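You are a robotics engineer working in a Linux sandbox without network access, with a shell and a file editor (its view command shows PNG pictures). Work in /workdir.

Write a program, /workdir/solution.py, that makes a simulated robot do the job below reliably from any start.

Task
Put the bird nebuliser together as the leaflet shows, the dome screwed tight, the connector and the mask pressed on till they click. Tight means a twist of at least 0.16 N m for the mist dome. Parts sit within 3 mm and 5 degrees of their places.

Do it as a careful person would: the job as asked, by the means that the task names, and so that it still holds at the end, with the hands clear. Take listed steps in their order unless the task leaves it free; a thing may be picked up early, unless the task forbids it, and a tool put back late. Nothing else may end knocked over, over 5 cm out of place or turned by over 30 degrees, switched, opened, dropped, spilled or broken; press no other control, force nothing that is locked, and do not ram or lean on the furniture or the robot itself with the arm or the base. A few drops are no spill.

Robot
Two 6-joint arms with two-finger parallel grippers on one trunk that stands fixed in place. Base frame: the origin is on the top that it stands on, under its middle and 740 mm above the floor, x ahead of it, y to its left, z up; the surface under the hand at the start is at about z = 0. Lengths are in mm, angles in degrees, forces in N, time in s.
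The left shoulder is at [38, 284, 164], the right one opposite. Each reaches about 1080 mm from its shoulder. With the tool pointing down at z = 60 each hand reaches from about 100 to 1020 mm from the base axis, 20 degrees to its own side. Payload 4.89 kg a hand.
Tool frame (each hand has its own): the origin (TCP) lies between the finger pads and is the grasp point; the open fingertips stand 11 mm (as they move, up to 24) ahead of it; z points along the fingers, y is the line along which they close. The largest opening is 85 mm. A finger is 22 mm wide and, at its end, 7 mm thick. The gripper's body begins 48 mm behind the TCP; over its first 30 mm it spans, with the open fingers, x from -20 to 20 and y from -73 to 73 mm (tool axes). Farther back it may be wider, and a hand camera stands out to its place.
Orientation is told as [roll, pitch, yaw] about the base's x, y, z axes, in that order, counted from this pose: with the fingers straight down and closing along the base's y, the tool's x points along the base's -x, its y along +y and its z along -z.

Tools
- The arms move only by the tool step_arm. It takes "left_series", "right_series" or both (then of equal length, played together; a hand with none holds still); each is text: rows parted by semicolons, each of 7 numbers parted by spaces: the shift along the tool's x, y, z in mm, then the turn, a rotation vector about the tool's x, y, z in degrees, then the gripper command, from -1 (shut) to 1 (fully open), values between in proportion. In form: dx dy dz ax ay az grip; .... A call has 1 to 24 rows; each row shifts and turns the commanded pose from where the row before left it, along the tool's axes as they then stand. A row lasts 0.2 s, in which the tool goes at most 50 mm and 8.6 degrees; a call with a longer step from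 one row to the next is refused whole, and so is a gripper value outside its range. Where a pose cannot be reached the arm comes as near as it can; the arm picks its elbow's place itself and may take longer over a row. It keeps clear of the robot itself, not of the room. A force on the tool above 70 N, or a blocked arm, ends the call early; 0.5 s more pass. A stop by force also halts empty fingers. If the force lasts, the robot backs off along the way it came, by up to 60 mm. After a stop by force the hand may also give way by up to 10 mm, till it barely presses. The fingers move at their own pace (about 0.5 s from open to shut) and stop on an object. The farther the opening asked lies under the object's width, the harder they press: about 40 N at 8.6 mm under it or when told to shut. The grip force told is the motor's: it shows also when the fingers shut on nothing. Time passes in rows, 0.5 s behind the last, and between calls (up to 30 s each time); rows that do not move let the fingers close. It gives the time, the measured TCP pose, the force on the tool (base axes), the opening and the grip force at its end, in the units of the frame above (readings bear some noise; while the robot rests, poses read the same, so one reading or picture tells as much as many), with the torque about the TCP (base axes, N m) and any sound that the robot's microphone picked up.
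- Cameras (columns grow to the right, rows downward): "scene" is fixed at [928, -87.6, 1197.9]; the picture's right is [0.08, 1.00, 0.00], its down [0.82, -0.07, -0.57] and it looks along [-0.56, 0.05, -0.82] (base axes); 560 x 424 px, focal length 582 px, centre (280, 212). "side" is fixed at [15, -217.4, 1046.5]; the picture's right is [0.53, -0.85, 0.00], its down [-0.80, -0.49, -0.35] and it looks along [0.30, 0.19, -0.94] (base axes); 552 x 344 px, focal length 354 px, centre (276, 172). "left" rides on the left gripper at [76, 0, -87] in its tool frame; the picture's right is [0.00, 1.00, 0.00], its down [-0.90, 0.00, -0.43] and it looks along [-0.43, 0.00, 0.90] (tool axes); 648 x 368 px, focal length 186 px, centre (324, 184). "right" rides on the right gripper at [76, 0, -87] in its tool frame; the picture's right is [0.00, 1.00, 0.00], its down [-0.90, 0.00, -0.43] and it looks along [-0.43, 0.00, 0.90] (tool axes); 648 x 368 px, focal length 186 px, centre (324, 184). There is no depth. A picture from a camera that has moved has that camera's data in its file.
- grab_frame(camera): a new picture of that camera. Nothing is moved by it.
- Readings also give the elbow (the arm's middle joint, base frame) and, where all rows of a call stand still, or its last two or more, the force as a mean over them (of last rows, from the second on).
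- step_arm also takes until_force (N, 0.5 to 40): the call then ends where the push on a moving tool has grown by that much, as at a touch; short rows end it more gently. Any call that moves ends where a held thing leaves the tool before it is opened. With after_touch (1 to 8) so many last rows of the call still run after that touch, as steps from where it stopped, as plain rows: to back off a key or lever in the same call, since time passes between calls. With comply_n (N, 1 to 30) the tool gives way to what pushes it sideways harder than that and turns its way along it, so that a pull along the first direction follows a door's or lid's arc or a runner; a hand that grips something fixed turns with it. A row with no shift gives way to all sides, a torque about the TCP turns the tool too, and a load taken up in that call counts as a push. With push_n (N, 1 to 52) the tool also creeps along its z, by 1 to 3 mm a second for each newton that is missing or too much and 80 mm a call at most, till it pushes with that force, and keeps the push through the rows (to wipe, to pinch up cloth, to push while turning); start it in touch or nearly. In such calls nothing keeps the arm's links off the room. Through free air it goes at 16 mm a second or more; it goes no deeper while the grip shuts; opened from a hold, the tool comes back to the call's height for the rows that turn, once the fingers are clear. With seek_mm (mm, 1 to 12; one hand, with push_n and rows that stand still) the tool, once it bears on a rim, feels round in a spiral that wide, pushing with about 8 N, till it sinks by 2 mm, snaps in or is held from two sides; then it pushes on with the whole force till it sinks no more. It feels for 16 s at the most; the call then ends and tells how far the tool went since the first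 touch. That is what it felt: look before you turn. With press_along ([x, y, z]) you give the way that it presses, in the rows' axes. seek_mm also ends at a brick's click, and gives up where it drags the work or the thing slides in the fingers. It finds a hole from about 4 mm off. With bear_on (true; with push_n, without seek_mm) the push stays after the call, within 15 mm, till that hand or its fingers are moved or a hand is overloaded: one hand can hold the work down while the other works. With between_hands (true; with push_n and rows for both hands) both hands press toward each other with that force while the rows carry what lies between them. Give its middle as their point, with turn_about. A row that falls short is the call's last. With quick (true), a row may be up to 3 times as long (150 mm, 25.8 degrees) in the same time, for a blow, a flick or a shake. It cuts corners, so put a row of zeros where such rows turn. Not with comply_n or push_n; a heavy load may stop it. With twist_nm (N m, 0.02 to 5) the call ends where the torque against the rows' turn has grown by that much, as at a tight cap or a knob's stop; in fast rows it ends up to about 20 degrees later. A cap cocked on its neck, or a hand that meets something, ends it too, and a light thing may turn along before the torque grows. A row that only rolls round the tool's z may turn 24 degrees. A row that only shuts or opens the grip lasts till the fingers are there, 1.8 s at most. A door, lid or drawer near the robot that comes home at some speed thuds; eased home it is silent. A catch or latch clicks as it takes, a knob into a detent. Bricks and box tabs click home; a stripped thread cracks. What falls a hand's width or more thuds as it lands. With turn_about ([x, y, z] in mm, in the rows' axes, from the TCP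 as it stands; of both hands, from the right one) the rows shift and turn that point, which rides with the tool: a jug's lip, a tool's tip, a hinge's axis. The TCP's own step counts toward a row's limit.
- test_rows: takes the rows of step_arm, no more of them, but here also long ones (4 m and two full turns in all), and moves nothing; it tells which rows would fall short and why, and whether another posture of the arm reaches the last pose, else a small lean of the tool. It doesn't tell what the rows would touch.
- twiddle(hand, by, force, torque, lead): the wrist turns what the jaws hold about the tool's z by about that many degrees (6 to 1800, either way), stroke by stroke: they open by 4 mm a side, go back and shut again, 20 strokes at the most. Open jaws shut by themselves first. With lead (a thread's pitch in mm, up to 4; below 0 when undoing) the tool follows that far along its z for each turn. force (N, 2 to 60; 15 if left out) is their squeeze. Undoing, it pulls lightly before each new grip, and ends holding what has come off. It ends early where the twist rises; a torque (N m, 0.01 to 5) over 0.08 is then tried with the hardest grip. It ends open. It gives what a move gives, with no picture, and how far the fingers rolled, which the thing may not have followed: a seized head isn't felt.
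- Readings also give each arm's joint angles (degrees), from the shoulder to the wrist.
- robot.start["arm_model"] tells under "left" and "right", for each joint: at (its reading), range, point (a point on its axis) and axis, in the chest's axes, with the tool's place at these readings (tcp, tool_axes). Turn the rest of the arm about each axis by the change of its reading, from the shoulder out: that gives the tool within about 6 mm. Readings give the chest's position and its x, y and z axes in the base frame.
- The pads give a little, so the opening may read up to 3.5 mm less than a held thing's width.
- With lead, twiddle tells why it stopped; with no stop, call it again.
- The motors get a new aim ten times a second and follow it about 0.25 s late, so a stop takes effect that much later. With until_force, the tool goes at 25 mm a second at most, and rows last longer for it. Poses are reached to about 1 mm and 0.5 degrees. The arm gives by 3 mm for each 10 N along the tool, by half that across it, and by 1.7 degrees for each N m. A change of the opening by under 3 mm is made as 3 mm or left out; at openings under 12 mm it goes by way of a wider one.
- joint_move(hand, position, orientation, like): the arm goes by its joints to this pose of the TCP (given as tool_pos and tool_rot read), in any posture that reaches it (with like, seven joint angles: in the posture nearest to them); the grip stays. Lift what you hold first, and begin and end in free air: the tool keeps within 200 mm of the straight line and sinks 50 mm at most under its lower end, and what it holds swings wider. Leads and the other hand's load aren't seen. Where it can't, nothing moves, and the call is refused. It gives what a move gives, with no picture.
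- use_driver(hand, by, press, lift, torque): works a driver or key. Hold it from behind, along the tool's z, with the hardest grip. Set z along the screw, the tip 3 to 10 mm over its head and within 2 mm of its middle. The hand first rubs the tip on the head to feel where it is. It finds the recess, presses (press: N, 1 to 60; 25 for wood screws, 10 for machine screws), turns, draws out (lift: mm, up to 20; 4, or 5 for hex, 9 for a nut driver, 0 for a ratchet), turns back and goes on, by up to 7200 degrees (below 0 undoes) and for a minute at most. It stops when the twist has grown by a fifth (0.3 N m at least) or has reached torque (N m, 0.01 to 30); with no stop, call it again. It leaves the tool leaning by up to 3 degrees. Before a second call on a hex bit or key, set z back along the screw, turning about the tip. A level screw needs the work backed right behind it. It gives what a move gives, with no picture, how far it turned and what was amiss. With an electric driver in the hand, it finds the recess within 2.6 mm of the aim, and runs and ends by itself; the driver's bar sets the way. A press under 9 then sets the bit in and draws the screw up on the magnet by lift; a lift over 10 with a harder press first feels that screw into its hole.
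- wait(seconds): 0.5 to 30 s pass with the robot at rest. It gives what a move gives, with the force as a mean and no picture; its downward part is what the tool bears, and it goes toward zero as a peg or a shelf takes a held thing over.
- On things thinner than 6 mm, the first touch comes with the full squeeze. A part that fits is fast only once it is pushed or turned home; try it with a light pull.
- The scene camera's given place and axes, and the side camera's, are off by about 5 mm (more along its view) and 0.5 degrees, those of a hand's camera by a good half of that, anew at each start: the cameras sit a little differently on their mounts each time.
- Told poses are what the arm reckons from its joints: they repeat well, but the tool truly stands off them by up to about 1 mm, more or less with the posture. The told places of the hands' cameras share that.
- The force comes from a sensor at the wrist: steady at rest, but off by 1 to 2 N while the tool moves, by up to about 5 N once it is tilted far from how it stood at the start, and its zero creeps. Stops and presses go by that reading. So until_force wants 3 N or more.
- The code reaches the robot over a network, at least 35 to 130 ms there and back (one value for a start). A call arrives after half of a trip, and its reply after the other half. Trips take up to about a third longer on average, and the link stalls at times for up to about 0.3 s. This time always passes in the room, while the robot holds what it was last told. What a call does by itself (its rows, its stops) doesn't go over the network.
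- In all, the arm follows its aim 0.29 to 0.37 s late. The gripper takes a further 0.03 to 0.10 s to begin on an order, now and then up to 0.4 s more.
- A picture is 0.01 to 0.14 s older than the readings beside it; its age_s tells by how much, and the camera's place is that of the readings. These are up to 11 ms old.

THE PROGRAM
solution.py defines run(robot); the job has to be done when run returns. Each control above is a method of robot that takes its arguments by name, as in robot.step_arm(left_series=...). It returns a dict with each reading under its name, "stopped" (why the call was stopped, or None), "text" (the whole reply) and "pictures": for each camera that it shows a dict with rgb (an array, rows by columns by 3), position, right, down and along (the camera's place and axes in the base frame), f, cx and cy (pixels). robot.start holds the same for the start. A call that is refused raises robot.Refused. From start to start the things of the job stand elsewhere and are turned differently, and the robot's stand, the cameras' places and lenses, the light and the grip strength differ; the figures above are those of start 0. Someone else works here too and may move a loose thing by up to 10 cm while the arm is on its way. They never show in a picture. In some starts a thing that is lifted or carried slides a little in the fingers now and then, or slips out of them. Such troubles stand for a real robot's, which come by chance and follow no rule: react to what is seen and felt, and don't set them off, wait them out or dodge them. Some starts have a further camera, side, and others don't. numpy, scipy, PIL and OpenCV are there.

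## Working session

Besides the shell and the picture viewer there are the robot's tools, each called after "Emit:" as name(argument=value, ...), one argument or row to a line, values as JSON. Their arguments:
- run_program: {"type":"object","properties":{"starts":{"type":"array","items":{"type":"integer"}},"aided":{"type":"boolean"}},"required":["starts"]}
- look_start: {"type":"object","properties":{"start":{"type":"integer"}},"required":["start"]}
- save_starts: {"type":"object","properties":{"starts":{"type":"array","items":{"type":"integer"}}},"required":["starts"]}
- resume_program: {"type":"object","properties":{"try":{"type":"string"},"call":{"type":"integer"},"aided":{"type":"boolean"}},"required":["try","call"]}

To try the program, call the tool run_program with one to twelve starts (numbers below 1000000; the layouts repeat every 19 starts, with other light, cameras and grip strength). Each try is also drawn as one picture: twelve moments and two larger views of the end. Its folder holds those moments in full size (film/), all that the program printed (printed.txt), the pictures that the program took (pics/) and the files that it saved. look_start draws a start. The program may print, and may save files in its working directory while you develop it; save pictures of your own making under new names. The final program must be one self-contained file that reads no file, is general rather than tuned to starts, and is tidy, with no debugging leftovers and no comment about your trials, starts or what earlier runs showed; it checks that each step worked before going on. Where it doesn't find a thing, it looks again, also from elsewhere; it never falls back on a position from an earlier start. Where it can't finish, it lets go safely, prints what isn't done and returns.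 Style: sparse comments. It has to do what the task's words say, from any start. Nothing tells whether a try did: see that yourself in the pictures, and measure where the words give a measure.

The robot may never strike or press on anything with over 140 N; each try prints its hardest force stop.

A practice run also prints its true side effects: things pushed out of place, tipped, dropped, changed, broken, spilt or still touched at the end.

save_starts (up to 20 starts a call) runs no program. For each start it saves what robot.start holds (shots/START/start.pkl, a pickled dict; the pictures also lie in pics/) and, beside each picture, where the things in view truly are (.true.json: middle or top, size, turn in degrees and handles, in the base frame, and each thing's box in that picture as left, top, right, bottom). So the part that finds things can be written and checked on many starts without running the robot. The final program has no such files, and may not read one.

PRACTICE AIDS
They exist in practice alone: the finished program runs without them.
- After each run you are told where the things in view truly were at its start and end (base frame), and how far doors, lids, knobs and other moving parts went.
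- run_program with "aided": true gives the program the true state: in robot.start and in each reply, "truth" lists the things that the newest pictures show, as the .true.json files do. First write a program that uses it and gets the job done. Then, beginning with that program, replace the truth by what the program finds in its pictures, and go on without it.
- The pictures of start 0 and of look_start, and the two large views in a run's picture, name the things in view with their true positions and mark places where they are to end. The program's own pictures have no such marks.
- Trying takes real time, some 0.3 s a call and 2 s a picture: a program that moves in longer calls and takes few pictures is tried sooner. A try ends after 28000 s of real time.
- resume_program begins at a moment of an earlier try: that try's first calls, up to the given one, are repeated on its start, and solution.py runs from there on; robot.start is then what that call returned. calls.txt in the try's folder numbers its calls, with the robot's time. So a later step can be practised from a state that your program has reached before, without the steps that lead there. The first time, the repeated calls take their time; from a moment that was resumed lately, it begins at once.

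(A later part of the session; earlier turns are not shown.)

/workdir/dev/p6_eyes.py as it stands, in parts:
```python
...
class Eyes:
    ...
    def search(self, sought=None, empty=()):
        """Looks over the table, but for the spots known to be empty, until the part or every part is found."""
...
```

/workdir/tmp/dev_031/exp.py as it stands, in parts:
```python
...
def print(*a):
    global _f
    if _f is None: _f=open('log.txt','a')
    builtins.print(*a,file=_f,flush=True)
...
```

```bash
cd /workdir; cat dev/p5_plan.py dev/p6_eyes.py
```

```text
# ---------------------------------------------------------------- choosing grips

@dataclass
class Room:
    """What is known of the table: the compressor, the leaflet and the parts."""
    unit: Pose = None
    leaflet: Pose = None
    loose: dict = field(default_factory=dict)
    fitted: dict = field(default_factory=dict)

    def solids(self, without=None):
        solids = [block(ORIGIN, (690, -700, 0), (900, 700, 120)), block(ORIGIN, (740, -700, 0), (900, 700, 300))]
        solids.append(stand(self.leaflet) if self.leaflet else block(ORIGIN, (330, -500, 0), (800, 500, 268)))
        if self.unit:
            solids += [block(self.unit, *CASE), drum(self.unit, NECK_RADIUS, 0, CUP.mouth),
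                       block(self.unit, (-12, -75, 0), (12, 126, 6))]
        for part, pose in {**self.loose, **self.fitted}.items():
            if part is not without:
                solids += drums(part, pose)
        return solids

    def on_stack(self, part):
        return np.linalg.norm((part.middle(self.loose[part]) - self.unit.p)[:2]) < NECK_RADIUS + part.radius

    def on_seat(self, part):
        x, y, z = self.loose[part].p - self.unit.p
        return angle(self.loose[part].axis, Z) < 4 and math.hypot(x, y) < 3 and part.seat - 3 < z < part.start + 2.5

    def neighbours(self, part):
        """The other loose parts that crowd this one, the nearest first."""
        gaps = {other: np.linalg.norm(other.middle(pose) - part.middle(self.loose[part]))
                for other, pose in self.loose.items() if other is not part}
        return sorted((other for other in gaps if gaps[other] < 130), key=gaps.get)

    def top(self):
        """The level of the highest thing on the compressor."""
        return max([CUP.mouth] + [pose.p[2] + part.length for part, pose in self.fitted.items()])


def drums(part, pose, wider_than=0):
    return [drum(pose, max(band)[0], band[0][1], band[-1][1]) for band in part.bands if 2 * max(band)[0] > wider_than]


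SLACK = 16      # how much wider than a part the fingers open
BITE = 11       # how far the fingertips reach past its axis
BACK_OFF = 55


@dataclass
class Move:
    """A way to take a part and to put it down again, on its seat or in the open."""
    grasp: Pose
    width: float
    slack: float = SLACK
    score: float = 0.0
    hand: str = None
    release: Pose = None
    seats: bool = False


def grip_at(part, pose, point, y, tilt, width, slack):
    """The move that shuts the fingers along y on this point, reaching past it as far as what lies below allows."""
    z = spin(y, tilt) @ unit(np.cross(y, np.cross(y, Z)))
    x = np.cross(y, z)
    corner = 11 * abs(x[2]) + ((width + slack) / 2 + 7) * abs(y[2])
    bite = min(BITE, (point[2] - part.lowest(pose) - 3.5 - corner) / -z[2])
    tool = Pose(point - (tip_reach(width) - bite) * z, np.stack([x, y, z], 1))
    # The hand's camera should see the part from the side, to tell how it sits in the fingers.
    sight = angle(tool @ [76, 0, -87] - part.middle(pose), pose.axis)
    score = -angle(z, -Z) ** 2 / 450 - max(abs(sight - 90) - 56, 0) / 2
    return Move(tool, width, slack, score) if bite >= 2 else None


def grasps(part, pose, grips, tilts, cramped=False):
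    """Moves that take the part across its axis; in a cramped place also askew, off-centre or by its ends."""
    standing, slack = abs(pose.axis[2]) > 0.95, SLACK / 2 if cramped else SLACK
    if standing:
        lines = [unit(np.cross(pose.axis, heading(a))) for a in range(0, 360, 15)]
    else:
        rolls = (0, -12, 12, -25, 25) if cramped else (0,)
        lines = [s * spin(pose.axis, roll) @ unit(np.cross(Z, pose.axis)) for s in (1, -1) for roll in rolls]
    for width, low, high in grips:
        fingers, wider = hand_points(width), drums(part, pose, width + 2)
        for y, tilt in itertools.product(lines, tilts):
            cos = -spin(y, tilt) @ unit(np.cross(y, np.cross(y, Z))) @ pose.axis
            inset = BITE * abs(cos) + 11 * math.sqrt(max(1 - cos * cos, 0))
            levels = [low + inset if cos > 0.45 else high - inset if cos < -0.45 else (low + high) / 2]
            for level in levels + [max(low - 2, 0), min(high + 2, part.length)] * (cramped and not standing):
                move = grip_at(part, pose, pose @ (level * Z), y, tilt, width, slack)
                if move and all(solid(move.grasp @ fingers).min() > 0.5 for solid in wider):
                    yield replace(move, score=move.score - abs(level - levels[0]) / 8 - 8 * abs(y[2]))
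    if cramped and abs(pose.axis[2]) < 0.1 and part.radius < 20:
        for s, tilt in itertools.product((1, -1), tilts):
            move = grip_at(part, pose, part.middle(pose), s * pose.axis, tilt, part.length, slack)
            yield from [move] if move else []


class Planner:
    def __init__(self, rig, room):
        self.rig, self.room = rig, room

    def gaps(self, hand, tools, opening, solids):
        """For each pose, the gap left as the hand opens or shuts there, backs off or lifts."""
        arm, gaps, stations = self.rig.arms[hand], np.full(len(tools), -99.0), {}
        for i, tool in enumerate(tools):
            qs = [arm.joints(tool.shifted(BACK_OFF * way)) for way in (0, -tool.axis / 2, -tool.axis, Z)]
            if tool.axis[2] < -0.42 and all(q is not None for q in qs):
                stations[i] = qs
        if stations:
            found = clearance(arm, np.concatenate(list(stations.values())), hand_points(min(opening, 85)), solids, -8)
            gaps[list(stations)] = found.reshape(-1, 4).min(1)
        return gaps

    def strain(self, hand, tool):
        q = self.rig.arms[hand].joints(tool)
        return abs(q[5]) / 60 + abs(q[4] - 90) / 30 + abs(q[2] - 110) / 30 + self.rig.whim()

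    def roomiest(self, hand, tools, width, solids):
        """The best of these poses to let go at, as (score, pose)."""
        return max([(min(gap, 30) / 3 - self.strain(hand, tool), tool)
                    for gap, tool in zip(self.gaps(hand, tools, width + SLACK, solids), tools) if gap > 1],
                   key=lambda option: option[0], default=(0.0, None))

    def seating(self, part, hand, held, width):
        tools = [Pose(self.room.unit.p + part.seat * Z, spin(Z, a)) @ held.inv() for a in range(0, 360, 15)]
        solids = [lambda p, solid=solid: solid(p) + 6 for solid in self.room.solids(part)]
        return self.roomiest(hand, tools, width, self.rig.rest_of_robot(hand) + solids)

    @staticmethod
    def leans(part):
        return (0, 10, 25)[:2 + part.squat] + part.rests[1:]

    def landing(self, part, spot, awkward, hand, held, width):
        """The best pose to set the held part down at the spot, as upright as the grip allows."""
        solids = self.rig.rest_of_robot(hand) + self.room.solids(part)
        level = math.degrees(math.atan2(held.axis[0], -held.axis[2]))
        for lean in self.leans(part) if abs(held.axis[1]) < 0.5 else (90,):
            tools = []
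            pitches = {level + lean, level - lean} if abs(held.axis[1]) < 0.5 else (0,)
            for yaw, pitch in itertools.product(range(0, 360, 30), pitches):
                tool = pointing_down(0 * Z, yaw, pitch)
                goal = part.resting(spot, (tool @ held).axis)
                if tool.axis[2] < -0.42 and not (lean > 45 and awkward(goal)):
                    tool = tool.shifted(goal.p - (tool @ held).p)
                    tools.append(tool.shifted(max(2 - (tool @ hand_points(width))[:, 2].min(), 0) * Z))
            score, tool = self.roomiest(hand, tools, width, solids)
            if tool:
                return score - lean / 4, tool
        return 0.0, None

    def clear(self, part, moves):
        """Those of the moves that a hand has room for."""
        found = []
        for hand, opening in itertools.product(HANDS, {move.width + move.slack for move in moves}):
            some = [move for move in moves if move.width + move.slack == opening]
            solids = self.rig.rest_of_robot(hand) + self.room.solids(part)
            nearby = np.linalg.norm(self.rig.pose(hand).p - some[0].grasp.p) < 250
            for move, gap in zip(some, self.gaps(hand, [move.grasp for move in some], opening, solids)):
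                if gap > move.slack / 5:
                    score = move.score + min(gap, 14) + 2 * nearby - self.strain(hand, move.grasp)
                    found.append(replace(move, hand=hand, score=score))
        return found

    def completed(self, moves, pose, find_release):
        """The best of the moves for which there is a place to let go, the best first."""
        releases, complete = {}, []
        for move in sorted(moves, key=lambda move: -move.score):
            held = move.grasp.inv() @ pose
            key = move.hand, move.width, *np.round(50 * held.axis), *np.round(held.p / 2)
            if key not in releases and sum(bool(release) for _, release in releases.values()) < 30:
                releases[key] = find_release(move.hand, held, move.width)
            score, release = releases.get(key, (0.0, None))
            if release:
                tilt = angle(release.axis, -Z)
                score += move.score - tilt ** 2 / 450 - 2 * (tilt > 3)
                complete.append(replace(move, release=release, score=score))
        return sorted(complete, key=lambda move: -move.score)[:10]

    def direct(self, part, pose):
        """Moves that take the part straight to its seat."""
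        tilts = (0, -12, 12, -25, 25) if abs(pose.axis[2]) > 0.95 else range(-60, 61, 5)
        moves = [replace(move, seats=True) for move in grasps(part, pose, part.grips[:1], tilts)
                 if angle(move.grasp.axis, -pose.axis) <= 61]
        return self.completed(self.clear(part, moves), pose, functools.partial(self.seating, part))

    def free_spots(self, part, near):
        grid = np.array([(x, y, 30.0) for x in range(140, 480, 20) for y in range(-400, 401, 20)])
        bases = [rod(b * [1, 1, 0], b, 150) for b in (arm.base * arm.flip for arm in self.rig.arms.values())]
        free = np.min([solid(grid) for solid in self.room.solids(part) + MAST + bases], axis=0)
        score = np.minimum(free, 120) - 0.1 * np.linalg.norm(grid - near, axis=1)
        spots = []
        for i in np.argsort(-score):
            if free[i] > part.length / 2 + 20 and all(np.linalg.norm(grid[i] - s) > 90 for s in spots):
                spots.append(grid[i])
        return spots[:4]

    def staged(self, part, pose, cramped):
        """Moves that set the part down in the open, and more nearly upright where they can."""
        def awkward(goal):
            key = tuple(np.round(np.append(goal.p, 20 * goal.axis)))
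            if key not in known:
                known[key] = not self.clear(part, [move for move in grasps(part, goal, part.grips, (-45, 45))
                                                   if angle(move.grasp.axis, -goal.axis) < angle(goal.axis, Z) - 40])
            return known[key]

        tilts = (0, -20, 20, -45, 45) if abs(pose.axis[2]) > 0.95 or cramped else range(-55, 56, 10)
        moves, known = self.clear(part, list(grasps(part, pose, part.grips, tilts, cramped))), {}
        found = [(move.score - 2 * rank, move) for rank, spot in enumerate(self.free_spots(part, pose.p))
                 for move in self.completed(moves, pose, functools.partial(self.landing, part, spot, awkward))]
        return [move for _, move in sorted(found, key=lambda option: -option[0])]

    def moves(self, part, pose, to_seat):
        yield from self.direct(part, pose) if to_seat else ()
        for cramped in (False, True):
            yield from self.staged(part, pose, cramped)

# ---------------------------------------------------------------- looking

BALL = unit(corners((-1, -1, -1), (1, 1, 1)).tolist() + [s * e for e in np.eye(3) for s in (1, -1)])
STATIONS = ((380, 200, 380, -15), (290, 200, 400, 10), (400, 470, 380, 0), (520, 300, 420, -5), (230, 170, 330, 25))


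class Eyes:
    """Takes the hands' pictures and keeps the room up to date with them."""

    def __init__(self, rig, room):
        self.rig, self.room = rig, room
        self.lens = {hand: rig.pose(hand).inv() @ camera_pose(rig.state["pictures"][hand]) for hand in HANDS}
        self.mount = {hand: ORIGIN for hand in HANDS}
        self.grey = {hand: None for hand in HANDS}

    def view(self, hand, picture):
        rig, room = self.rig, self.room
        tool = camera_pose(picture) @ self.lens[hand].inv()
        boxes = [((-20, -38, -104), (20, 38, -57))] + hand_boxes(rig.opening(hand))[4:]
        body = [corners((-52, -52, 0), (52, 52, 85)), corners((-112, -33, 80), (79, 33, 106)),
                np.concatenate([end + 26 * BALL for end in ([0, 0, 100], [-225, 0, 1100])]),
                rig.pose(OTHER[hand]) @ corners((-55, -75, -130), (100, 75, 25))]
        for side in HANDS:
            links = rig.arms[side].chain(rig.joints(side))[2][:5 if side == hand else 8]
            body += [np.concatenate([a + 1.2 * r * BALL, b + 1.2 * r * BALL]) for a, b, r in links]
        if room.leaflet:
            body.append(room.leaflet @ np.array([(x, y, z) for x, z in ((-3, 0), (150, 272), (198, 0))
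                                                 for y in (-214, 214)]))
        scenery = [pose @ part.points() for part, pose in room.fitted.items()]
        if room.unit:
            scenery += [room.unit @ corners(*CASE), room.unit @ np.concatenate([26 * RING + h * Z for h in (50, 66)])]
        view = View(picture, self.mount[hand], [tool @ corners(*box) for box in boxes], body, scenery, self.grey[hand])
        view.tool, self.grey[hand] = tool, view.grey
        return view

    def look(self, hand):
        self.rig.call("wait", seconds=0.5)
        return self.view(hand, self.rig.robot.grab_frame(camera=hand)["pictures"][hand])

    def overlook(self):
        """Pairs of pictures from high above the table, from one station after another."""
        for x, y, z, pitch in STATIONS:
            hands = sorted(HANDS, key=lambda hand: SIDE[hand] * self.rig.pose(hand).p[1])
            yield [self.look(hand) for hand in hands
                   if self.rig.travel(hand, pointing_down([x, SIDE[hand] * y, z], 0, pitch))]

    def viewpoints(self, hand, target, distance, pitches, earlier, part):
        """Tool poses that show the target ahead of the fingers, unlike the earlier ones; the best first."""
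        arm, lens, start = self.rig.arms[hand], self.lens[hand], self.rig.joints(hand)
        solids, points = self.rig.rest_of_robot(hand) + self.room.solids(part), hand_points(85)
        everything, ray, found = solids + self.room.solids(), lens.R @ unit([0, -0.24, 1]), []
        for yaw, pitch, far in itertools.product(range(0, 360, 30), pitches, (1, 1.3, 1.7)):
            R = pointing_down(Z, yaw, pitch).R
            tool = Pose(target - R @ (far * distance * ray + lens.p), R)
            q = arm.joints(tool)
            if q is None or (tool @ points)[:, 2].min() < 85 or clearance(arm, q, points, everything) < 22:
                continue
            sight = np.linspace(tool @ lens.p, target + 18 * RING[::9], 30)[:-2]
            clear = np.min([solid(sight).min(0) for solid in solids], axis=0) > 0
            turns = [tool.angle_to(other) for other in earlier]
            found.append((6 * clear.mean() + min(turns + [75]) / 15 - 4 * far - pitches.index(pitch) / 2
                          - abs(q - start).max() / 80 - abs(q[5]) / 120 + self.rig.whim() / 3, tool))
        return [tool for _, tool in sorted(found, key=lambda option: -option[0])]

    def inspect(self, hand, target, distance, pitches, part=None, views=()):
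        """One more close picture of the target, from a new side."""
        self.rig.park(OTHER[hand])
        if self.rig.asked[hand] < 85:
            self.rig.set_fingers(hand, 85)
        for tool in self.viewpoints(hand, target, distance, pitches, [view.tool for view in views], part)[:8]:
            if self.rig.travel(hand, tool):
                return self.look(hand)
        raise Trouble(f"the {hand} hand finds no place to look from")

    def review(self, views, sure, sought=None):
        """Notes where the pictures show loose parts that are missing or have moved."""
        for part in PARTS[len(self.room.fitted):]:
            dome, known = self.room.fitted.get(DOME) or self.room.loose.get(DOME), self.room.loose.get(part)
            for view in views if part is CONNECTOR and dome else ():
                view.collar = view.cover([dome @ np.concatenate([32 * RING + h * Z for h in (-3, 19)])])
            if not known or agreement(guise(part, known), known, views, 0.1) < 0.6:
                score, pose = identify(part, views, self.room.unit, part is sought)
                if score > (0.8 if known else sure):
                    self.room.loose[part] = pose

    def find_furniture(self):
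        views = []
        for pair in self.overlook():
            views += pair
            if len(views) > 2:
                self.room.leaflet, self.room.unit = find_leaflet(views), find_compressor(views)
                if self.room.leaflet and self.room.unit:
                    return
        raise Trouble("the compressor or the leaflet is not to be seen")

    def find_neck(self, hand):
        """Calibrates the hand's camera on the deck, and tells where this arm has the compressor."""
        views = []
        for pitches in [(0, 15, -15), (0, 15, -15), (-25, 30, 0), (30, -25, 0)] * 2:
            views.append(self.inspect(hand, self.room.unit @ [0, 28, DECK], 160, pitches, views=views[-3:]))
            if len(views) >= 4:
                mount, compressor, share = calibrate(views, ORIGIN, self.room.unit)
                if share > 0.8:
                    self.mount[hand], self.room.unit = mount, compressor
                    return compressor.p
        raise Trouble(f"the {hand} camera does not make out the compressor")

    def search(self, sought=None, empty=()):
        """Looks over the table, but for the spots known to be empty, until the part or every part is found."""
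        views, sure = [], 0.66
        for pair in self.overlook():
            for view in pair:
                view.hidden |= view.cover([spot + 30 * BALL for spot in empty])
            views += pair
            if len(views) > 2:
                self.review(views[-4:], sure, sought)
                if all(part in self.room.loose for part in ([sought] if sought else PARTS)):
                    return
                sure -= 0.03

    def nearer_hand(self, point):
        return min(HANDS, key=lambda hand: np.linalg.norm(self.rig.pose(hand).p - point) / 4 - SIDE[hand] * point[1])

    def locate(self, part):
        """Finds the loose part, and measures its pose from close by."""
        empty = []
        for _ in range(5):
            if part not in self.room.loose:
                self.search(part, empty[1:])
            before = self.room.loose.setdefault(part, upright(self.room.unit.p + part.start * Z))
            target, views = part.middle(before), []
            hand = self.nearer_hand(target)
            for _ in range(2):
                views.append(self.inspect(hand, target, 190, (-22, 40, 10), part, views))
            del self.room.loose[part]
            self.review(views, 0.7, part)
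            pose = self.room.loose.get(part)
            if not pose:
                empty.append(target)
            elif np.linalg.norm(part.middle(pose) - target) < 50:
                if part is CUP and sum(right_way_round(pose, view) for view in views) < -0.2 * pose.axis @ before.axis:
                    self.room.loose[part] = CUP.flipped(pose)
                return
        raise Trouble(f"the {part.name} is not to be seen")
```

```bash
cd /workdir; cat > solution.py <<'E'
def run(robot):
    s = robot.start
    print({k: v for k, v in s.items() if k.startswith("left") or k in ("stopped", "heard", "time")})
    for force in (38, 45):
        r = robot.step_arm(left_series="0 0 0 0 0 0 -1;0 0 0 0 0 0 -1;0 0 0 0 0 0 -1", push_n=force)
        print(force, r["left_tool_pos"], r["left_ft_force"], r["stopped"], r.get("heard"), r["time"])
E
python3 - <<'E'
import glob,re
for f in sorted(glob.glob('runs/0[2-3]*/log.txt')):
    L=open(f).read().splitlines()
    for i,l in enumerate(L):
        if "'push_n'" in l and 'seek' not in l and ('snap' in l or 'click' in l or 'limit' in l):
            m=re.search(r"push_n': (\d+)\} \[([^\]]*)\].* F \[([^\]]*)\]",l)
            print(f[5:18],m.group(1),m.group(2),'F',m.group(3),'LIMIT' if 'limit' in l else '')
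E
```

```text
021_start1/lo 22 328.1, 58.8, 191.6 F -1.67, 0.99, 14.47 
021_start1/lo 38 328.4, 59.6, 234.2 F -5.35, 5.05, 34.63 
022_start0/lo 30 328.9, -41.0, 192.4 F -1.88, 2.8, 22.52 
022_start0/lo 30 328.6, -39.7, 234.3 F -3.63, -1.75, 27.03 
022_start3/lo 38 278.0, 58.1, 190.4 F -3.69, 1.79, 29.09 
022_start3/lo 30 278.6, 60.5, 233.9 F -3.11, -3.39, 27.03 
022_start5/lo 38 329.0, 59.5, 191.0 F -2.89, 2.28, 31.02 
022_start5/lo 30 328.0, 60.2, 233.8 F -3.89, 2.65, 27.47 
023_start10/l 38 330.1, 7.1, 191.0 F 2.31, -4.66, 30.04 
023_start10/l 30 328.9, 10.3, 233.8 F -2.41, -1.29, 26.87 
023_start11/l 30 227.4, 59.8, 234.0 F -4.2, 3.03, 27.36 
023_start13/l 38 229.7, -40.3, 191.5 F -0.12, 4.69, 30.65 
023_start13/l 38 227.5, -39.0, 233.4 F -5.23, -0.67, 35.02 
023_start14/l 38 329.1, 58.4, 191.2 F -1.33, 0.71, 30.87 
023_start14/l 22 328.6, 60.0, 234.3 F -2.27, -2.82, 18.84 
023_start15/l 30 329.5, 59.1, 191.4 F 1.05, -0.28, 22.38 
023_start15/l 30 328.3, 60.1, 233.9 F -3.17, 1.84, 27.41 
023_start2/lo 30 327.8, -40.5, 191.4 F -1.11, 4.03, 23.82 
023_start2/lo 38 328.0, -39.1, 233.6 F -4.0, -1.96, 35.31 
023_start6/lo 38 230.1, 8.0, 192.0 F -0.88, -0.63, 29.96 
023_start6/lo 30 229.1, 9.2, 234.0 F -2.39, -5.52, 28.35 
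023_start7/lo 30 278.0, -38.8, 191.4 F -0.84, 0.4, 22.12 
023_start7/lo 22 277.7, -39.8, 233.8 F -0.65, 0.39, 19.41 
023_start8/lo 30 329.5, 59.9, 191.2 F -1.25, 1.04, 21.45 
023_start8/lo 38 328.9, 60.4, 233.9 F -3.7, -4.93, 34.77 
023_start9/lo 30 278.6, 11.0, 191.5 F -0.3, 0.68, 21.52 
023_start9/lo 30 278.0, 10.5, 234.1 F -2.36, -3.38, 27.19 
026_start38/l 30 328.7, -40.1, 191.3 F -2.57, 3.09, 22.49 
026_start38/l 30 328.7, -40.1, 233.9 F -3.27, -1.22, 27.54 
026_start40/l 38 328.1, -40.1, 191.4 F -1.12, 2.35, 30.35 
026_start40/l 22 328.2, -39.3, 234.1 F -0.34, -1.15, 18.05 
026_start41/l 30 277.5, 58.4, 191.1 F -3.86, 0.2, 22.7 
026_start42/l 30 328.6, 8.4, 191.8 F 1.49, -1.08, 23.2 
026_start42/l 38 329.4, 10.0, 234.2 F -1.22, -2.24, 34.94 
026_start43/l 30 329.6, 59.2, 191.4 F -0.8, 2.41, 20.75 
026_start43/l 30 328.2, 59.4, 233.2 F -3.6, 3.52, 27.3 
026_start45/l 22 278.8, -40.7, 192.2 F 0.03, 1.5, 14.21 
026_start45/l 38 278.3, -40.3, 234.0 F -4.97, -2.4, 34.63 
026_start48/l 30 328.3, 8.8, 191.4 F -3.01, -0.25, 22.09 
026_start48/l 38 328.1, 11.0, 234.2 F -2.13, -2.45, 35.28 
028_start60/l 30 278.4, 60.5, 191.1 F -4.63, 2.86, 22.86 
028_start60/l 30 278.1, 59.7, 234.2 F -5.1, -4.49, 28.16 
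028_start61/l 22 328.6, 9.4, 192.6 F -1.37, 0.0, 16.65 
028_start61/l 30 327.9, 9.1, 233.7 F -2.81, -3.42, 27.96 
028_start62/l 30 328.8, 59.6, 191.5 F -4.18, 3.85, 23.81 
028_start63/l 30 228.8, 9.0, 192.3 F -1.16, 2.81, 24.82 
028_start63/l 30 228.6, 10.1, 233.6 F -2.9, -1.8, 27.78 
028_start64/l 30 277.6, -40.1, 191.1 F -2.91, 2.96, 23.1 
028_start64/l 38 277.6, -38.8, 233.8 F -2.71, 0.95, 34.95 
028_start65/l 30 328.2, 60.1, 191.6 F -3.94, -4.7, 23.94 
028_start65/l 38 328.2, 59.9, 234.4 F -3.89, -4.92, 36.72 
028_start68/l 30 227.2, 59.0, 191.4 F -1.71, 0.26, 21.79 
028_start69/l 22 329.5, 108.7, 191.7 F 0.84, 0.11, 13.02 
028_start69/l 22 328.5, 110.6, 234.4 F 0.13, -0.62, 19.16 
028_start70/l 30 228.2, -40.3, 191.6 F -1.69, 2.2, 22.32 
028_start70/l 22 228.1, -38.8, 233.9 F -3.81, -0.65, 20.35 
028_start71/l 30 328.9, 59.7, 192.1 F -2.24, 2.5, 21.6 
029_start72/l 30 329.4, 59.0, 192.0 F -2.76, 1.97, 22.52 
029_start72/l 22 328.0, 59.4, 234.4 F -1.9, -0.28, 18.76 
029_start73/l 30 227.0, 9.0, 190.7 F -2.2, 2.17, 22.93 
029_start73/l 30 227.6, 11.1, 234.3 F -2.05, -4.46, 27.27 
029_start74/l 22 229.0, 9.2, 192.4 F -1.41, 2.14, 15.29 
029_start74/l 38 228.9, 10.6, 234.4 F -3.46, -5.56, 35.04 
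029_start75/l 38 328.5, -40.4, 191.7 F -4.05, 3.18, 31.74 
029_start75/l 30 328.2, -39.5, 233.8 F -4.29, -2.2, 27.23 
029_start76/l 30 328.3, -40.9, 191.6 F -1.29, 2.72, 21.72 
029_start76/l 22 328.6, -39.2, 233.9 F -1.31, -0.43, 18.51 
029_start77/l 30 328.2, 58.9, 190.4 F -3.17, 2.07, 24.84 
029_start77/l 30 329.7, 60.3, 234.1 F -1.36, -3.32, 26.34 
029_start78/l 22 328.4, -39.7, 192.5 F -0.64, 0.85, 15.99 
029_start78/l 30 328.7, -39.8, 233.9 F -3.29, -2.54, 26.69 
029_start79/l 38 277.9, 59.2, 190.9 F -4.06, 1.75, 30.03 
029_start79/l 30 278.8, 60.2, 234.4 F -1.96, -1.68, 26.63 
029_start80/l 38 328.1, 9.2, 191.7 F -6.14, 4.47, 33.55 
029_start80/l 30 328.0, 9.6, 234.1 F -1.11, -2.31, 26.97 
029_start81/l 30 327.7, 58.6, 191.3 F -2.78, 1.56, 22.22 
029_start81/l 22 328.1, 59.3, 233.7 F -0.7, 1.98, 18.85 
029_start82/l 38 227.4, 9.1, 190.9 F -3.37, 4.32, 31.7 
029_start82/l 22 227.6, 10.7, 234.1 F -2.01, -1.8, 18.5 
029_start83/l 38 279.4, -41.4, 191.3 F -0.42, 3.04, 29.66 
029_start83/l 22 277.9, -39.8, 234.1 F -0.41, -2.24, 18.85 
030_start84/l 30 329.6, 57.9, 191.4 F 2.06, -2.26, 20.25 
030_start84/l 38 328.0, 60.6, 234.0 F -5.15, -5.04, 35.02 
030_start86/l 30 328.0, 9.9, 191.1 F -3.74, 3.08, 23.3 
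030_start86/l 22 328.5, 11.2, 234.9 F -3.42, -0.9, 19.04 
030_start88/l 30 329.1, 110.6, 191.1 F -4.16, 2.79, 22.57 
030_start88/l 22 327.1, 109.6, 233.9 F -1.5, -1.68, 19.67 
030_start89/l 38 229.9, -40.1, 191.5 F -1.06, 4.75, 30.49 
030_start89/l 38 228.4, -39.2, 234.3 F -3.59, -5.58, 34.82 
030_start90/l 30 328.5, 58.4, 191.9 F -2.5, 1.02, 21.08 
030_start90/l 30 328.0, 60.3, 234.1 F -1.63, -2.73, 26.64 
030_start91/l 38 328.4, 59.1, 192.1 F -3.4, 2.92, 29.73 
030_start91/l 22 327.7, 59.2, 234.5 F -1.52, 1.32, 18.9 
030_start92/l 30 228.0, 9.7, 191.6 F -2.43, 3.64, 23.78 
030_start92/l 30 227.1, 10.2, 232.9 F -2.29, -4.48, 27.72 
030_start94/l 30 328.3, -41.0, 191.2 F -1.14, 3.6, 23.37 
030_start94/l 30 328.7, -40.2, 234.3 F -4.6, -2.79, 26.85 
030_start95/l 30 327.5, -41.0, 191.3 F -2.12, 3.41, 22.13 
030_start95/l 30 327.5, -40.1, 233.8 F -1.88, -4.45, 26.81 
031_start96/l 30 328.0, 60.3, 191.9 F -5.73, 4.05, 24.85 
031_start96/l 30 328.0, 59.8, 233.7 F -3.46, -0.43, 26.39 
031_start97/l 30 327.9, -40.5, 191.4 F -2.14, 4.32, 23.17 
031_start97/l 30 327.4, -40.6, 234.1 F -3.9, -2.85, 27.24 
031_start98/l 30 278.1, 59.0, 191.3 F -2.66, 0.48, 21.51 
031_start98/l 22 277.5, 59.8, 233.9 F -3.04, -2.15, 20.43 
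031_start99/l 38 327.8, 9.5, 191.1 F -3.61, 1.34, 28.94 
031_start99/l 38 327.9, 10.5, 234.1 F -4.52, -3.32, 35.33 
```

Emit:
resume_program(
  try="032_start111",
  call=316,
)

```text
start 111: the program ran to its end; ended at 466 s after 2 calls; force stops 1, the hardest at 70 N; side effects: neb tube is still touched; picture: runs/034_start111/film.png
truly, at the start (base frame, mm): medicine cup middle [284.0, -96.0, 16.0], turned 90.0 degrees; mist baffle middle [109.0, -48.0, 13.0], turned -110.0 degrees; mist dome middle [264.0, -190.0, 29.0], turned 107.0 degrees; ribbed connector middle [253.0, 389.0, 15.0], turned 14.0 degrees; beak mask middle [317.0, -314.0, 30.0], turned 52.0 degrees; leaflet middle [470.0, 31.0, 133.0], turned -91.0 degrees
truly, at the end (base frame, mm): medicine cup middle [228.0, 10.0, 66.0], turned 68.0 degrees; mist baffle middle [229.0, 10.0, 88.0], turned -63.0 degrees; mist dome middle [228.0, 10.0, 90.0], turned -12.0 degrees; ribbed connector middle [228.0, 10.0, 140.0], turned 130.0 degrees; beak mask middle [317.0, -314.0, 30.0], turned 52.0 degrees; leaflet middle [470.0, 31.0, 133.0], turned -91.0 degrees
{'stopped': None, 'time': 464.1, 'left_tool_pos': [229.4, 8.3, 195.1], 'left_tool_rot': [0.2, -0.1, -60.2], 'left_ft_force': [-1.1, 1.7, 28.1], 'left_mean force': [-0.82, 1.66, 25.9], 'left_ft_torque': [0.26, 0.17, -0.02], 'left_grip_width': 0.0, 'left_gripper_force': 37.0, 'left_joint angles': [50.2, -5.1, 0.0, 117.7, 112.7, 90.2, -9.9], 'left_elbow': [30.0, 445.0, 587.0], "left joints allow a turn about the tool's z of": [160.0, -180.0]}
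38 [229.2, 8.5, 191.3] [0.6, -0.7, 1.2] stopped in row 3 (left hand): the force on the tool passed its limit at 70 N (the readings are from after the stop); the commanded pose is now the measured one snap 465.2
45 [229.4, 8.4, 190.9] [-5.4, 7.4, 41.0] None None 466.5
```

```bash
cd /workdir; cp tmp/final_032.py solution.py; cat dev/load.py; cat dev/mc.py; cat tmp/drop.py; python3 - <<'E'
import glob,re
# heights at which things slipped out, and heights of carries
for f in sorted(glob.glob('runs/0[2-3]*/log.txt')):
    for l in open(f):
        if 'left the tool' in l and l.startswith('#'):
            m=re.search(r"\[([^\]]*)\] \[",l); print(f[5:18],m.group(1))
E
```

```text
import pickle,sys,time,glob,os
for f in ('p1_base','p3_arm','p2_see','p4_rig','p5_plan','p6_eyes','p7_job'): exec(compile(open('/workdir/dev/%s.py'%f).read(),'/workdir/dev/%s.py'%f,'exec'))
from PIL import Image
class Fake:
    Refused=Exception
    def __init__(s,k=0): s.start=pickle.load(open('/workdir/shots/%d/start.pkl'%k,'rb'))
def world(k=0):
    room=Room(); rig=Rig(Fake(k),room); return room,rig,Eyes(rig,room)
def pview(eyes,f,hand=None):
    d=pickle.load(open(f,'rb')); eyes.rig.state=d['state']
    hand=hand or d.get('hand') or min(HANDS,key=lambda h:np.linalg.norm(np.array(d['state'][h+'_tool_pos'])-d['position']))
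    j=d.get('job')
    if j:
        P=lambda t:None if t is None else Pose(*t); N={p.name:p for p in PARTS}; room=eyes.room
        room.unit,room.leaflet=P(j['unit']),P(j['leaflet']); room.loose={N[a]:P(b) for a,b in j['loose'].items()}; room.fitted={N[a]:P(b) for a,b in j['fitted'].items()}
        eyes.mount={h:P(m) for h,m in j['mount'].items()}; eyes.lens={h:P(m) for h,m in j['lens'].items()}; eyes.grey=dict(j['grey'])
    v=eyes.view(hand,d); v.raw=d; v.neck=j and j['neck'].get(hand); v.hold=j and j['hold'] and (N[j['hold'][0]],P(j['hold'][1])); v.truth={t['name']:t for t in d.get('truth') or []}; v.hand=hand; return v
def show(v,items=(),scale=2,masks=True,crop=None):
    im=cv2.resize(v.raw['rgb'],None,fx=scale,fy=scale,interpolation=cv2.INTER_CUBIC)
    if masks:
        for m,c in ((v.hidden,(255,0,255)),(v.case,(0,255,255))):
            cs,_=cv2.findContours(cv2.resize(m.astype(np.uint8),None,fx=scale,fy=scale,interpolation=0),cv2.RETR_LIST,cv2.CHAIN_APPROX_NONE); cv2.drawContours(im,cs,-1,c,1)
    for part,pose in items:
        for u in v.project(pose@outline(part,pose,v)[0]):
            x,y=np.round((u+.5)*scale-.5).astype(int)
            if 0<=x<im.shape[1] and 0<=y<im.shape[0]: im[y,x]=(255,0,0) if part is not CUP else (0,0,255)
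    if crop: im=im[crop[1]*scale:crop[3]*scale,crop[0]*scale:crop[2]*scale]
    return im
def sheet(ims,cols,out='/workdir/tmp/a.png'):
    H=max(i.shape[0] for i in ims); W=max(i.shape[1] for i in ims); m=np.zeros((H*math.ceil(len(ims)/cols),W*cols,3),np.uint8)
    for k,i in enumerate(ims): m[k//cols*H:k//cols*H+i.shape[0],k%cols*W:k%cols*W+i.shape[1]]=i
    Image.fromarray(m).save(out)
def leaflet_truth(truth):
    t=[t for t in truth if t['name']=='leaflet' and t['centre'][0]<700][0]; R=spin(Z,t['yaw']+90); return Pose(np.array(t['centre'])*[1,1,0]-R@(96.5*X),R)
def yaw(p): return math.degrees(math.atan2(p.R[1,0],p.R[0,0]))
def lean(p): return angle(p.axis,Z)
def dirn(p): return math.degrees(math.atan2(p.axis[1],p.axis[0]))
np.set_printoptions(precision=2,suppress=True,linewidth=200)
def dots(v,part,pose,scale=4,crop=None,reach=2,floor=-99):
    pts,ns=outline(part,pose,v); uv=v.project(pose@pts); tg,ok=v.edges(part.tint,uv,ns,reach); sh=v.open_at(uv,v.fingers)&((pose@pts)[:,2]>floor)
    if crop is None: c=(uv.min(0)+uv.max(0))/2; crop=np.r_[c-80,c+80].astype(int)
    im=cv2.resize(cv2.warpAffine(v.raw['rgb'],np.float32([[1,0,-crop[0]],[0,1,-crop[1]]]),(int(crop[2]-crop[0]),int(crop[3]-crop[1]))),None,fx=scale,fy=scale,interpolation=cv2.INTER_CUBIC)
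    q=lambda u:tuple(np.round((u-crop[:2]+.5)*scale-.5).astype(int).tolist())
    for u,t,o,s in zip(uv,tg,ok,sh):
        if s: cv2.circle(im,q(u),1,(0,255,0) if o and np.linalg.norm(t-u)<1 else (255,255,0) if o else (255,0,0),-1)
        if s and o: cv2.line(im,q(u),q(t),(255,0,255),1)
    return im
def plot(groups,title='',size=420):
    allv=np.concatenate([g for g,_ in groups if len(g)]); lo,hi=allv.min(0),allv.max(0); im=np.full((size,size,3),255,np.uint8)
    q=lambda v:(int(30+(v[0]-lo[0])/(hi[0]-lo[0])*(size-40)),int(size-20-(v[1]-lo[1])/(hi[1]-lo[1])*(size-40)))
    for ax in (0,1):
        st=10**math.floor(math.log10((hi[ax]-lo[ax])/2)); st*=2 if (hi[ax]-lo[ax])/st>10 else 1
        for t in np.arange(math.ceil(lo[ax]/st)*st,hi[ax],st):
            a,b=lo.copy(),hi.copy(); a[ax]=b[ax]=t; cv2.line(im,q(a),q(b),(220,220,220),1); x,y=q(a); cv2.putText(im,'%g'%t,(x-10,y+14) if ax==0 else (0,y+4),0,0.35,(0,0,0))
    for g,c in groups:
        for v in g: cv2.circle(im,q(v),1,c,-1)
    cv2.putText(im,title,(40,14),0,0.5,(0,0,0)); return im
exec(open('/workdir/dev/load.py').read())
def layouts():
    f='/workdir/dev/layouts.pkl'
    if not os.path.exists(f):
        L={}
        for k in range(19):
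            room,rig,eyes=world(k); d=glob.glob('/workdir/runs/01[78]_start%d'%k)[0]
            vs=[pview(eyes,'%s/%s_%s.pkl'%(d,a,h),h) for a in ('sv','sw') for h in HANDS]
            u=find_compressor(vs); T={}
            for v in vs+[pview(eyes,'%s/up_%s.pkl'%(d,h),h) for h in HANDS]: T.update({t['name']:t for t in v.raw['truth'] if t['name']!='leaflet' or t['centre'][0]<700})
            lf=leaflet_truth(list(T.values()))
            L[k]=dict(unit=np.array([round((u.p[0]-28)/50)*50+28,round((u.p[1]-10)/50)*50+10,0.]),leaflet=(lf.p,lf.R),parts={n:(t['centre'],t['yaw'],t['tilt']) for n,t in T.items()}); print(k,u.p,L[k]['unit'],yaw(u))
        pickle.dump(L,open(f,'wb'))
    return pickle.load(open(f,'rb'))
def setup(k,L):
    room,rig,eyes=world(k); l=L[k]; room.unit=upright(l['unit']); room.leaflet=Pose(*l['leaflet'])
    for p in PARTS:
        c,y,t=l['parts'][p.name]; room.loose[p]=p.resting(c,heading(y) if t>45 else Z)
    rig.pose=lambda h:PARKED[h]
    return room,rig,Planner(rig,room)
def simulate(room,rig,pl,part):
    out=[]
    for stage in range(4):
        pose=room.loose[part]; t=time.time()
        for n,m in enumerate(pl.moves(part,pose,True)):
            arm=rig.arms[m.hand]
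            if next(rig.routes(m.hand,arm.joints(PARKED[m.hand]),m.grasp.shifted(-BACK_OFF*m.grasp.axis),hand_points(min(m.width+m.slack,85)),45),None): break
        else: return out+['NO GRIP']
        held=m.grasp.inv()@pose; del room.loose[part]
        goal=m.release.shifted((room.top()+16-part.seat)*Z if m.seats else 35*Z)
        way=next(rig.routes(m.hand,arm.joints(m.grasp.shifted(BACK_OFF*Z)),goal,np.concatenate([hand_points(m.width),held@part.points()]),30),None)
        sight=angle(m.grasp@[76,0,-87]-part.middle(pose),pose.axis)
        out.append('%s%s%s w%.0f s%.0f t%.0f/%.0f v%.0f %.1fs%s'%(m.hand[0],'D' if m.seats else 'S','*'*n,m.width,m.slack,angle(m.grasp.axis,-Z),angle(m.release.axis,-Z),sight,time.time()-t,'' if way else ' NOWAY'))
        if m.seats: return out
        p=m.release@held; l=min(part.rests,key=lambda r:abs(r-lean(p)))
        room.loose[part]=part.resting(part.middle(p),spin(np.cross(Z,p.axis)+1e-6*X,l)@Z)
    return out+['LOOP']
def scatter(room,rig,part,rng,far=100,leans=None,gap=8):
    p0=room.loose[part]; solids=room.solids(part)+MAST+[rod(b*[1,1,0],b,80) for b in (a.base*a.flip for a in rig.arms.values())]
    while True:
        c=part.middle(p0)+heading(rng.uniform(0,360))*rng.uniform(.3,1)*far
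        pose=part.resting(c,spin(heading(rng.uniform(0,360)),rng.choice(leans) if leans else lean(p0))@Z)
        if min(s(pose@part.points()).min() for s in solids)>gap: room.loose[part]=pose; return min(s(pose@part.points()).min() for s in solids)
if __name__=='__main__':
    L=layouts(); mode=sys.argv[1]; rng=np.random.default_rng(int(sys.argv[2]) if len(sys.argv)>2 else 0)
    for k in range(19):
        room,rig,pl=setup(k,L)
        for part in PARTS:
            g=None
            if mode=='move': g=scatter(room,rig,part,rng)
            if mode=='drop':
                room.loose[part]=upright(room.unit.p+rng.normal(0,40,3)); g=scatter(room,rig,part,rng,160,part.rests,1)
            p=room.loose[part]
            if mode!='base' or part in (DOME,CONNECTOR) or 1: r=simulate(room,rig,pl,part)
            print(k,part.name[-4:],part.middle(p).round(),'lean %.0f dir %.0f'%(lean(p),dirn(p)),'gap %.0f'%g if g else '',' | '.join(r),flush=True)
            room.loose.pop(part,None); room.fitted[part]=upright(room.unit.p+part.seat*Z)
    robot.rng=np.random.default_rng(int(abs(robot.start['left_tool_pos'][0])*10+abs(robot.start['right_tool_pos'][1])*7+robot.start['pictures']['left']['rgb'].sum()%1000))
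    robot.drops=4; robot.prate=0.35; robot.pstack=0.15; robot.which=(' cup','ffle','dome','ctor','mask')
    _run(robot)
021_start1/lo 327.8, 59.8, 244.7
022_start0/lo 328.4, -39.9, 234.6
022_start5/lo 328.1, 60.7, 247.5
023_start10/l 364.7, -182.7, 93.5
023_start10/l 228.8, -141.8, 91.0
023_start11/l 227.2, 59.9, 253.8
023_start13/l 291.1, 197.0, 176.7
023_start13/l 228.4, -39.9, 238.8
023_start15/l 327.9, 59.8, 247.0
023_start2/lo 327.7, -39.4, 243.9
023_start6/lo 228.9, 8.9, 258.9
023_start8/lo 328.4, 60.0, 240.1
026_start38/l 429.2, 89.8, 119.2
026_start38/l 433.7, 126.3, 124.7
026_start38/l 384.0, 26.9, 173.0
026_start38/l 425.5, 32.2, 66.8
026_start38/l 374.2, -8.3, 171.9
026_start39/l 278.9, -2.7, 143.3
026_start40/l 414.8, 327.1, 154.1
026_start41/l 317.1, 203.7, 164.5
026_start41/l 541.2, 390.8, 138.5
026_start41/l 223.3, -165.0, 266.9
026_start42/l 269.1, 161.3, 122.1
026_start42/l 352.4, -229.7, 117.0
026_start42/l 340.4, -206.8, 221.8
026_start42/l 336.0, -17.4, 201.3
026_start42/l 328.2, 8.7, 240.9
026_start43/l 328.2, 59.8, 256.4
026_start44/l 188.9, 281.1, 57.0
026_start44/l 180.0, 271.8, 96.4
026_start44/l 340.7, -193.3, 63.3
026_start44/l 341.0, -193.1, 78.1
026_start44/l 281.7, 135.9, 155.9
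026_start44/l 284.5, 111.1, 146.8
026_start45/l 242.4, 126.9, 202.4
026_start45/l 277.6, -41.0, 241.2
026_start46/l 345.1, 81.7, 170.5
026_start46/l 357.1, -62.2, 135.7
026_start46/l 465.6, 46.7, 151.3
026_start46/l 320.5, 54.1, 144.2
026_start47/l 276.2, 12.5, 121.6
026_start47/l 271.9, 6.6, 196.8
026_start47/l 288.4, 30.5, 128.0
026_start47/l 282.7, 14.0, 121.8
026_start48/l 425.0, 145.8, 171.2
026_start48/l 331.5, -184.5, 93.2
026_start48/l 340.1, -185.5, 76.9
026_start48/l 366.7, -289.2, 79.1
026_start48/l 326.7, 10.3, 237.7
026_start55/l 92.2, 51.3, 101.6
026_start55/l 71.6, 134.3, 177.4
026_start55/l 104.0, 201.3, 93.6
026_start55/l 222.5, 4.3, 146.8
027_start67/l 428.9, 189.0, 81.2
028_start60/l 278.5, 59.8, 243.8
028_start62/l 191.7, -84.9, 94.9
028_start62/l 152.4, -115.2, 95.3
028_start62/l 152.0, -91.0, 200.9
028_start64/l 277.1, -40.4, 238.2
028_start65/l 327.7, 59.1, 240.5
028_start67/l 176.1, -78.7, 83.4
028_start67/l 177.5, -90.1, 90.4
028_start67/l 109.1, -192.5, 88.9
028_start68/l 312.0, -85.0, 80.4
028_start68/l 326.4, 350.5, 63.0
028_start69/l 349.7, 372.3, 78.3
028_start69/l 195.5, 360.4, 80.5
028_start71/l 155.0, 216.9, 67.2
028_start71/l 281.6, -114.6, 93.0
029_start73/l 462.2, -382.0, 94.3
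029_start73/l 333.2, -119.6, 95.1
029_start74/l 229.0, 10.4, 258.4
029_start75/l 392.6, -339.6, 72.7
029_start77/l 328.9, 59.8, 255.0
029_start78/l 414.9, 364.6, 67.7
029_start80/l 325.2, 6.7, 207.9
029_start80/l 326.6, 9.4, 241.6
029_start81/l 293.3, -70.8, 125.1
030_start84/l 324.7, 59.6, 134.8
030_start84/l 327.9, 58.4, 134.8
030_start84/l 381.9, -138.9, 81.7
030_start84/l 379.3, -141.1, 81.9
030_start85/l 316.9, 193.6, 115.1
030_start85/l 304.8, 260.0, 68.3
030_start86/l 124.4, 97.0, 135.7
030_start86/l 327.9, -184.4, 64.7
030_start86/l 326.2, 8.3, 154.4
030_start86/l 327.3, 8.8, 250.0
030_start86/l 328.3, 9.8, 251.6
030_start87/l 342.8, 261.0, 127.9
030_start87/l 289.2, 302.8, 94.7
030_start87/l 235.0, 60.0, 122.5
030_start87/l 221.6, 52.9, 142.2
030_start87/l 188.6, -12.5, 131.6
030_start87/l 181.4, -19.6, 136.0
030_start87/l 256.6, 210.3, 411.7
030_start88/l 329.6, 111.8, 148.6
030_start88/l 349.3, 375.5, 61.0
030_start88/l 388.4, -47.9, 246.0
030_start89/l 291.5, -94.7, 172.2
030_start89/l 348.2, -89.6, 70.4
030_start89/l 99.0, -272.5, 65.2
030_start89/l 159.5, -145.0, 177.2
030_start89/l 227.6, -40.0, 241.1
030_start90/l 310.8, -60.8, 250.1
030_start90/l 273.3, -78.4, 215.5
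030_start91/l 350.0, 255.9, 123.6
030_start91/l 216.5, -139.3, 91.6
030_start91/l 372.0, 85.6, 165.9
030_start91/l 327.8, 58.3, 135.3
030_start92/l 226.6, 9.1, 248.8
030_start93/l 217.6, 11.8, 135.4
030_start93/l 382.3, 206.8, 270.7
030_start93/l 347.2, 412.0, 134.2
030_start93/l 444.6, 536.2, 288.7
030_start94/l 226.6, 121.8, 66.1
030_start94/l 418.2, 8.1, 178.8
030_start94/l 332.3, -37.1, 215.9
030_start94/l 315.3, 174.9, 55.3
030_start95/l 426.8, 88.8, 94.4
030_start95/l 328.1, -40.4, 171.2
030_start95/l 133.5, -21.4, 80.7
030_start95/l 316.3, 285.2, 52.9
030_start95/l 327.0, -39.7, 244.4
031_start98/l 277.6, 59.6, 249.5
031_start99/l 328.3, 9.9, 243.5
033_start111/ 114.6, -36.7, 289.0
```

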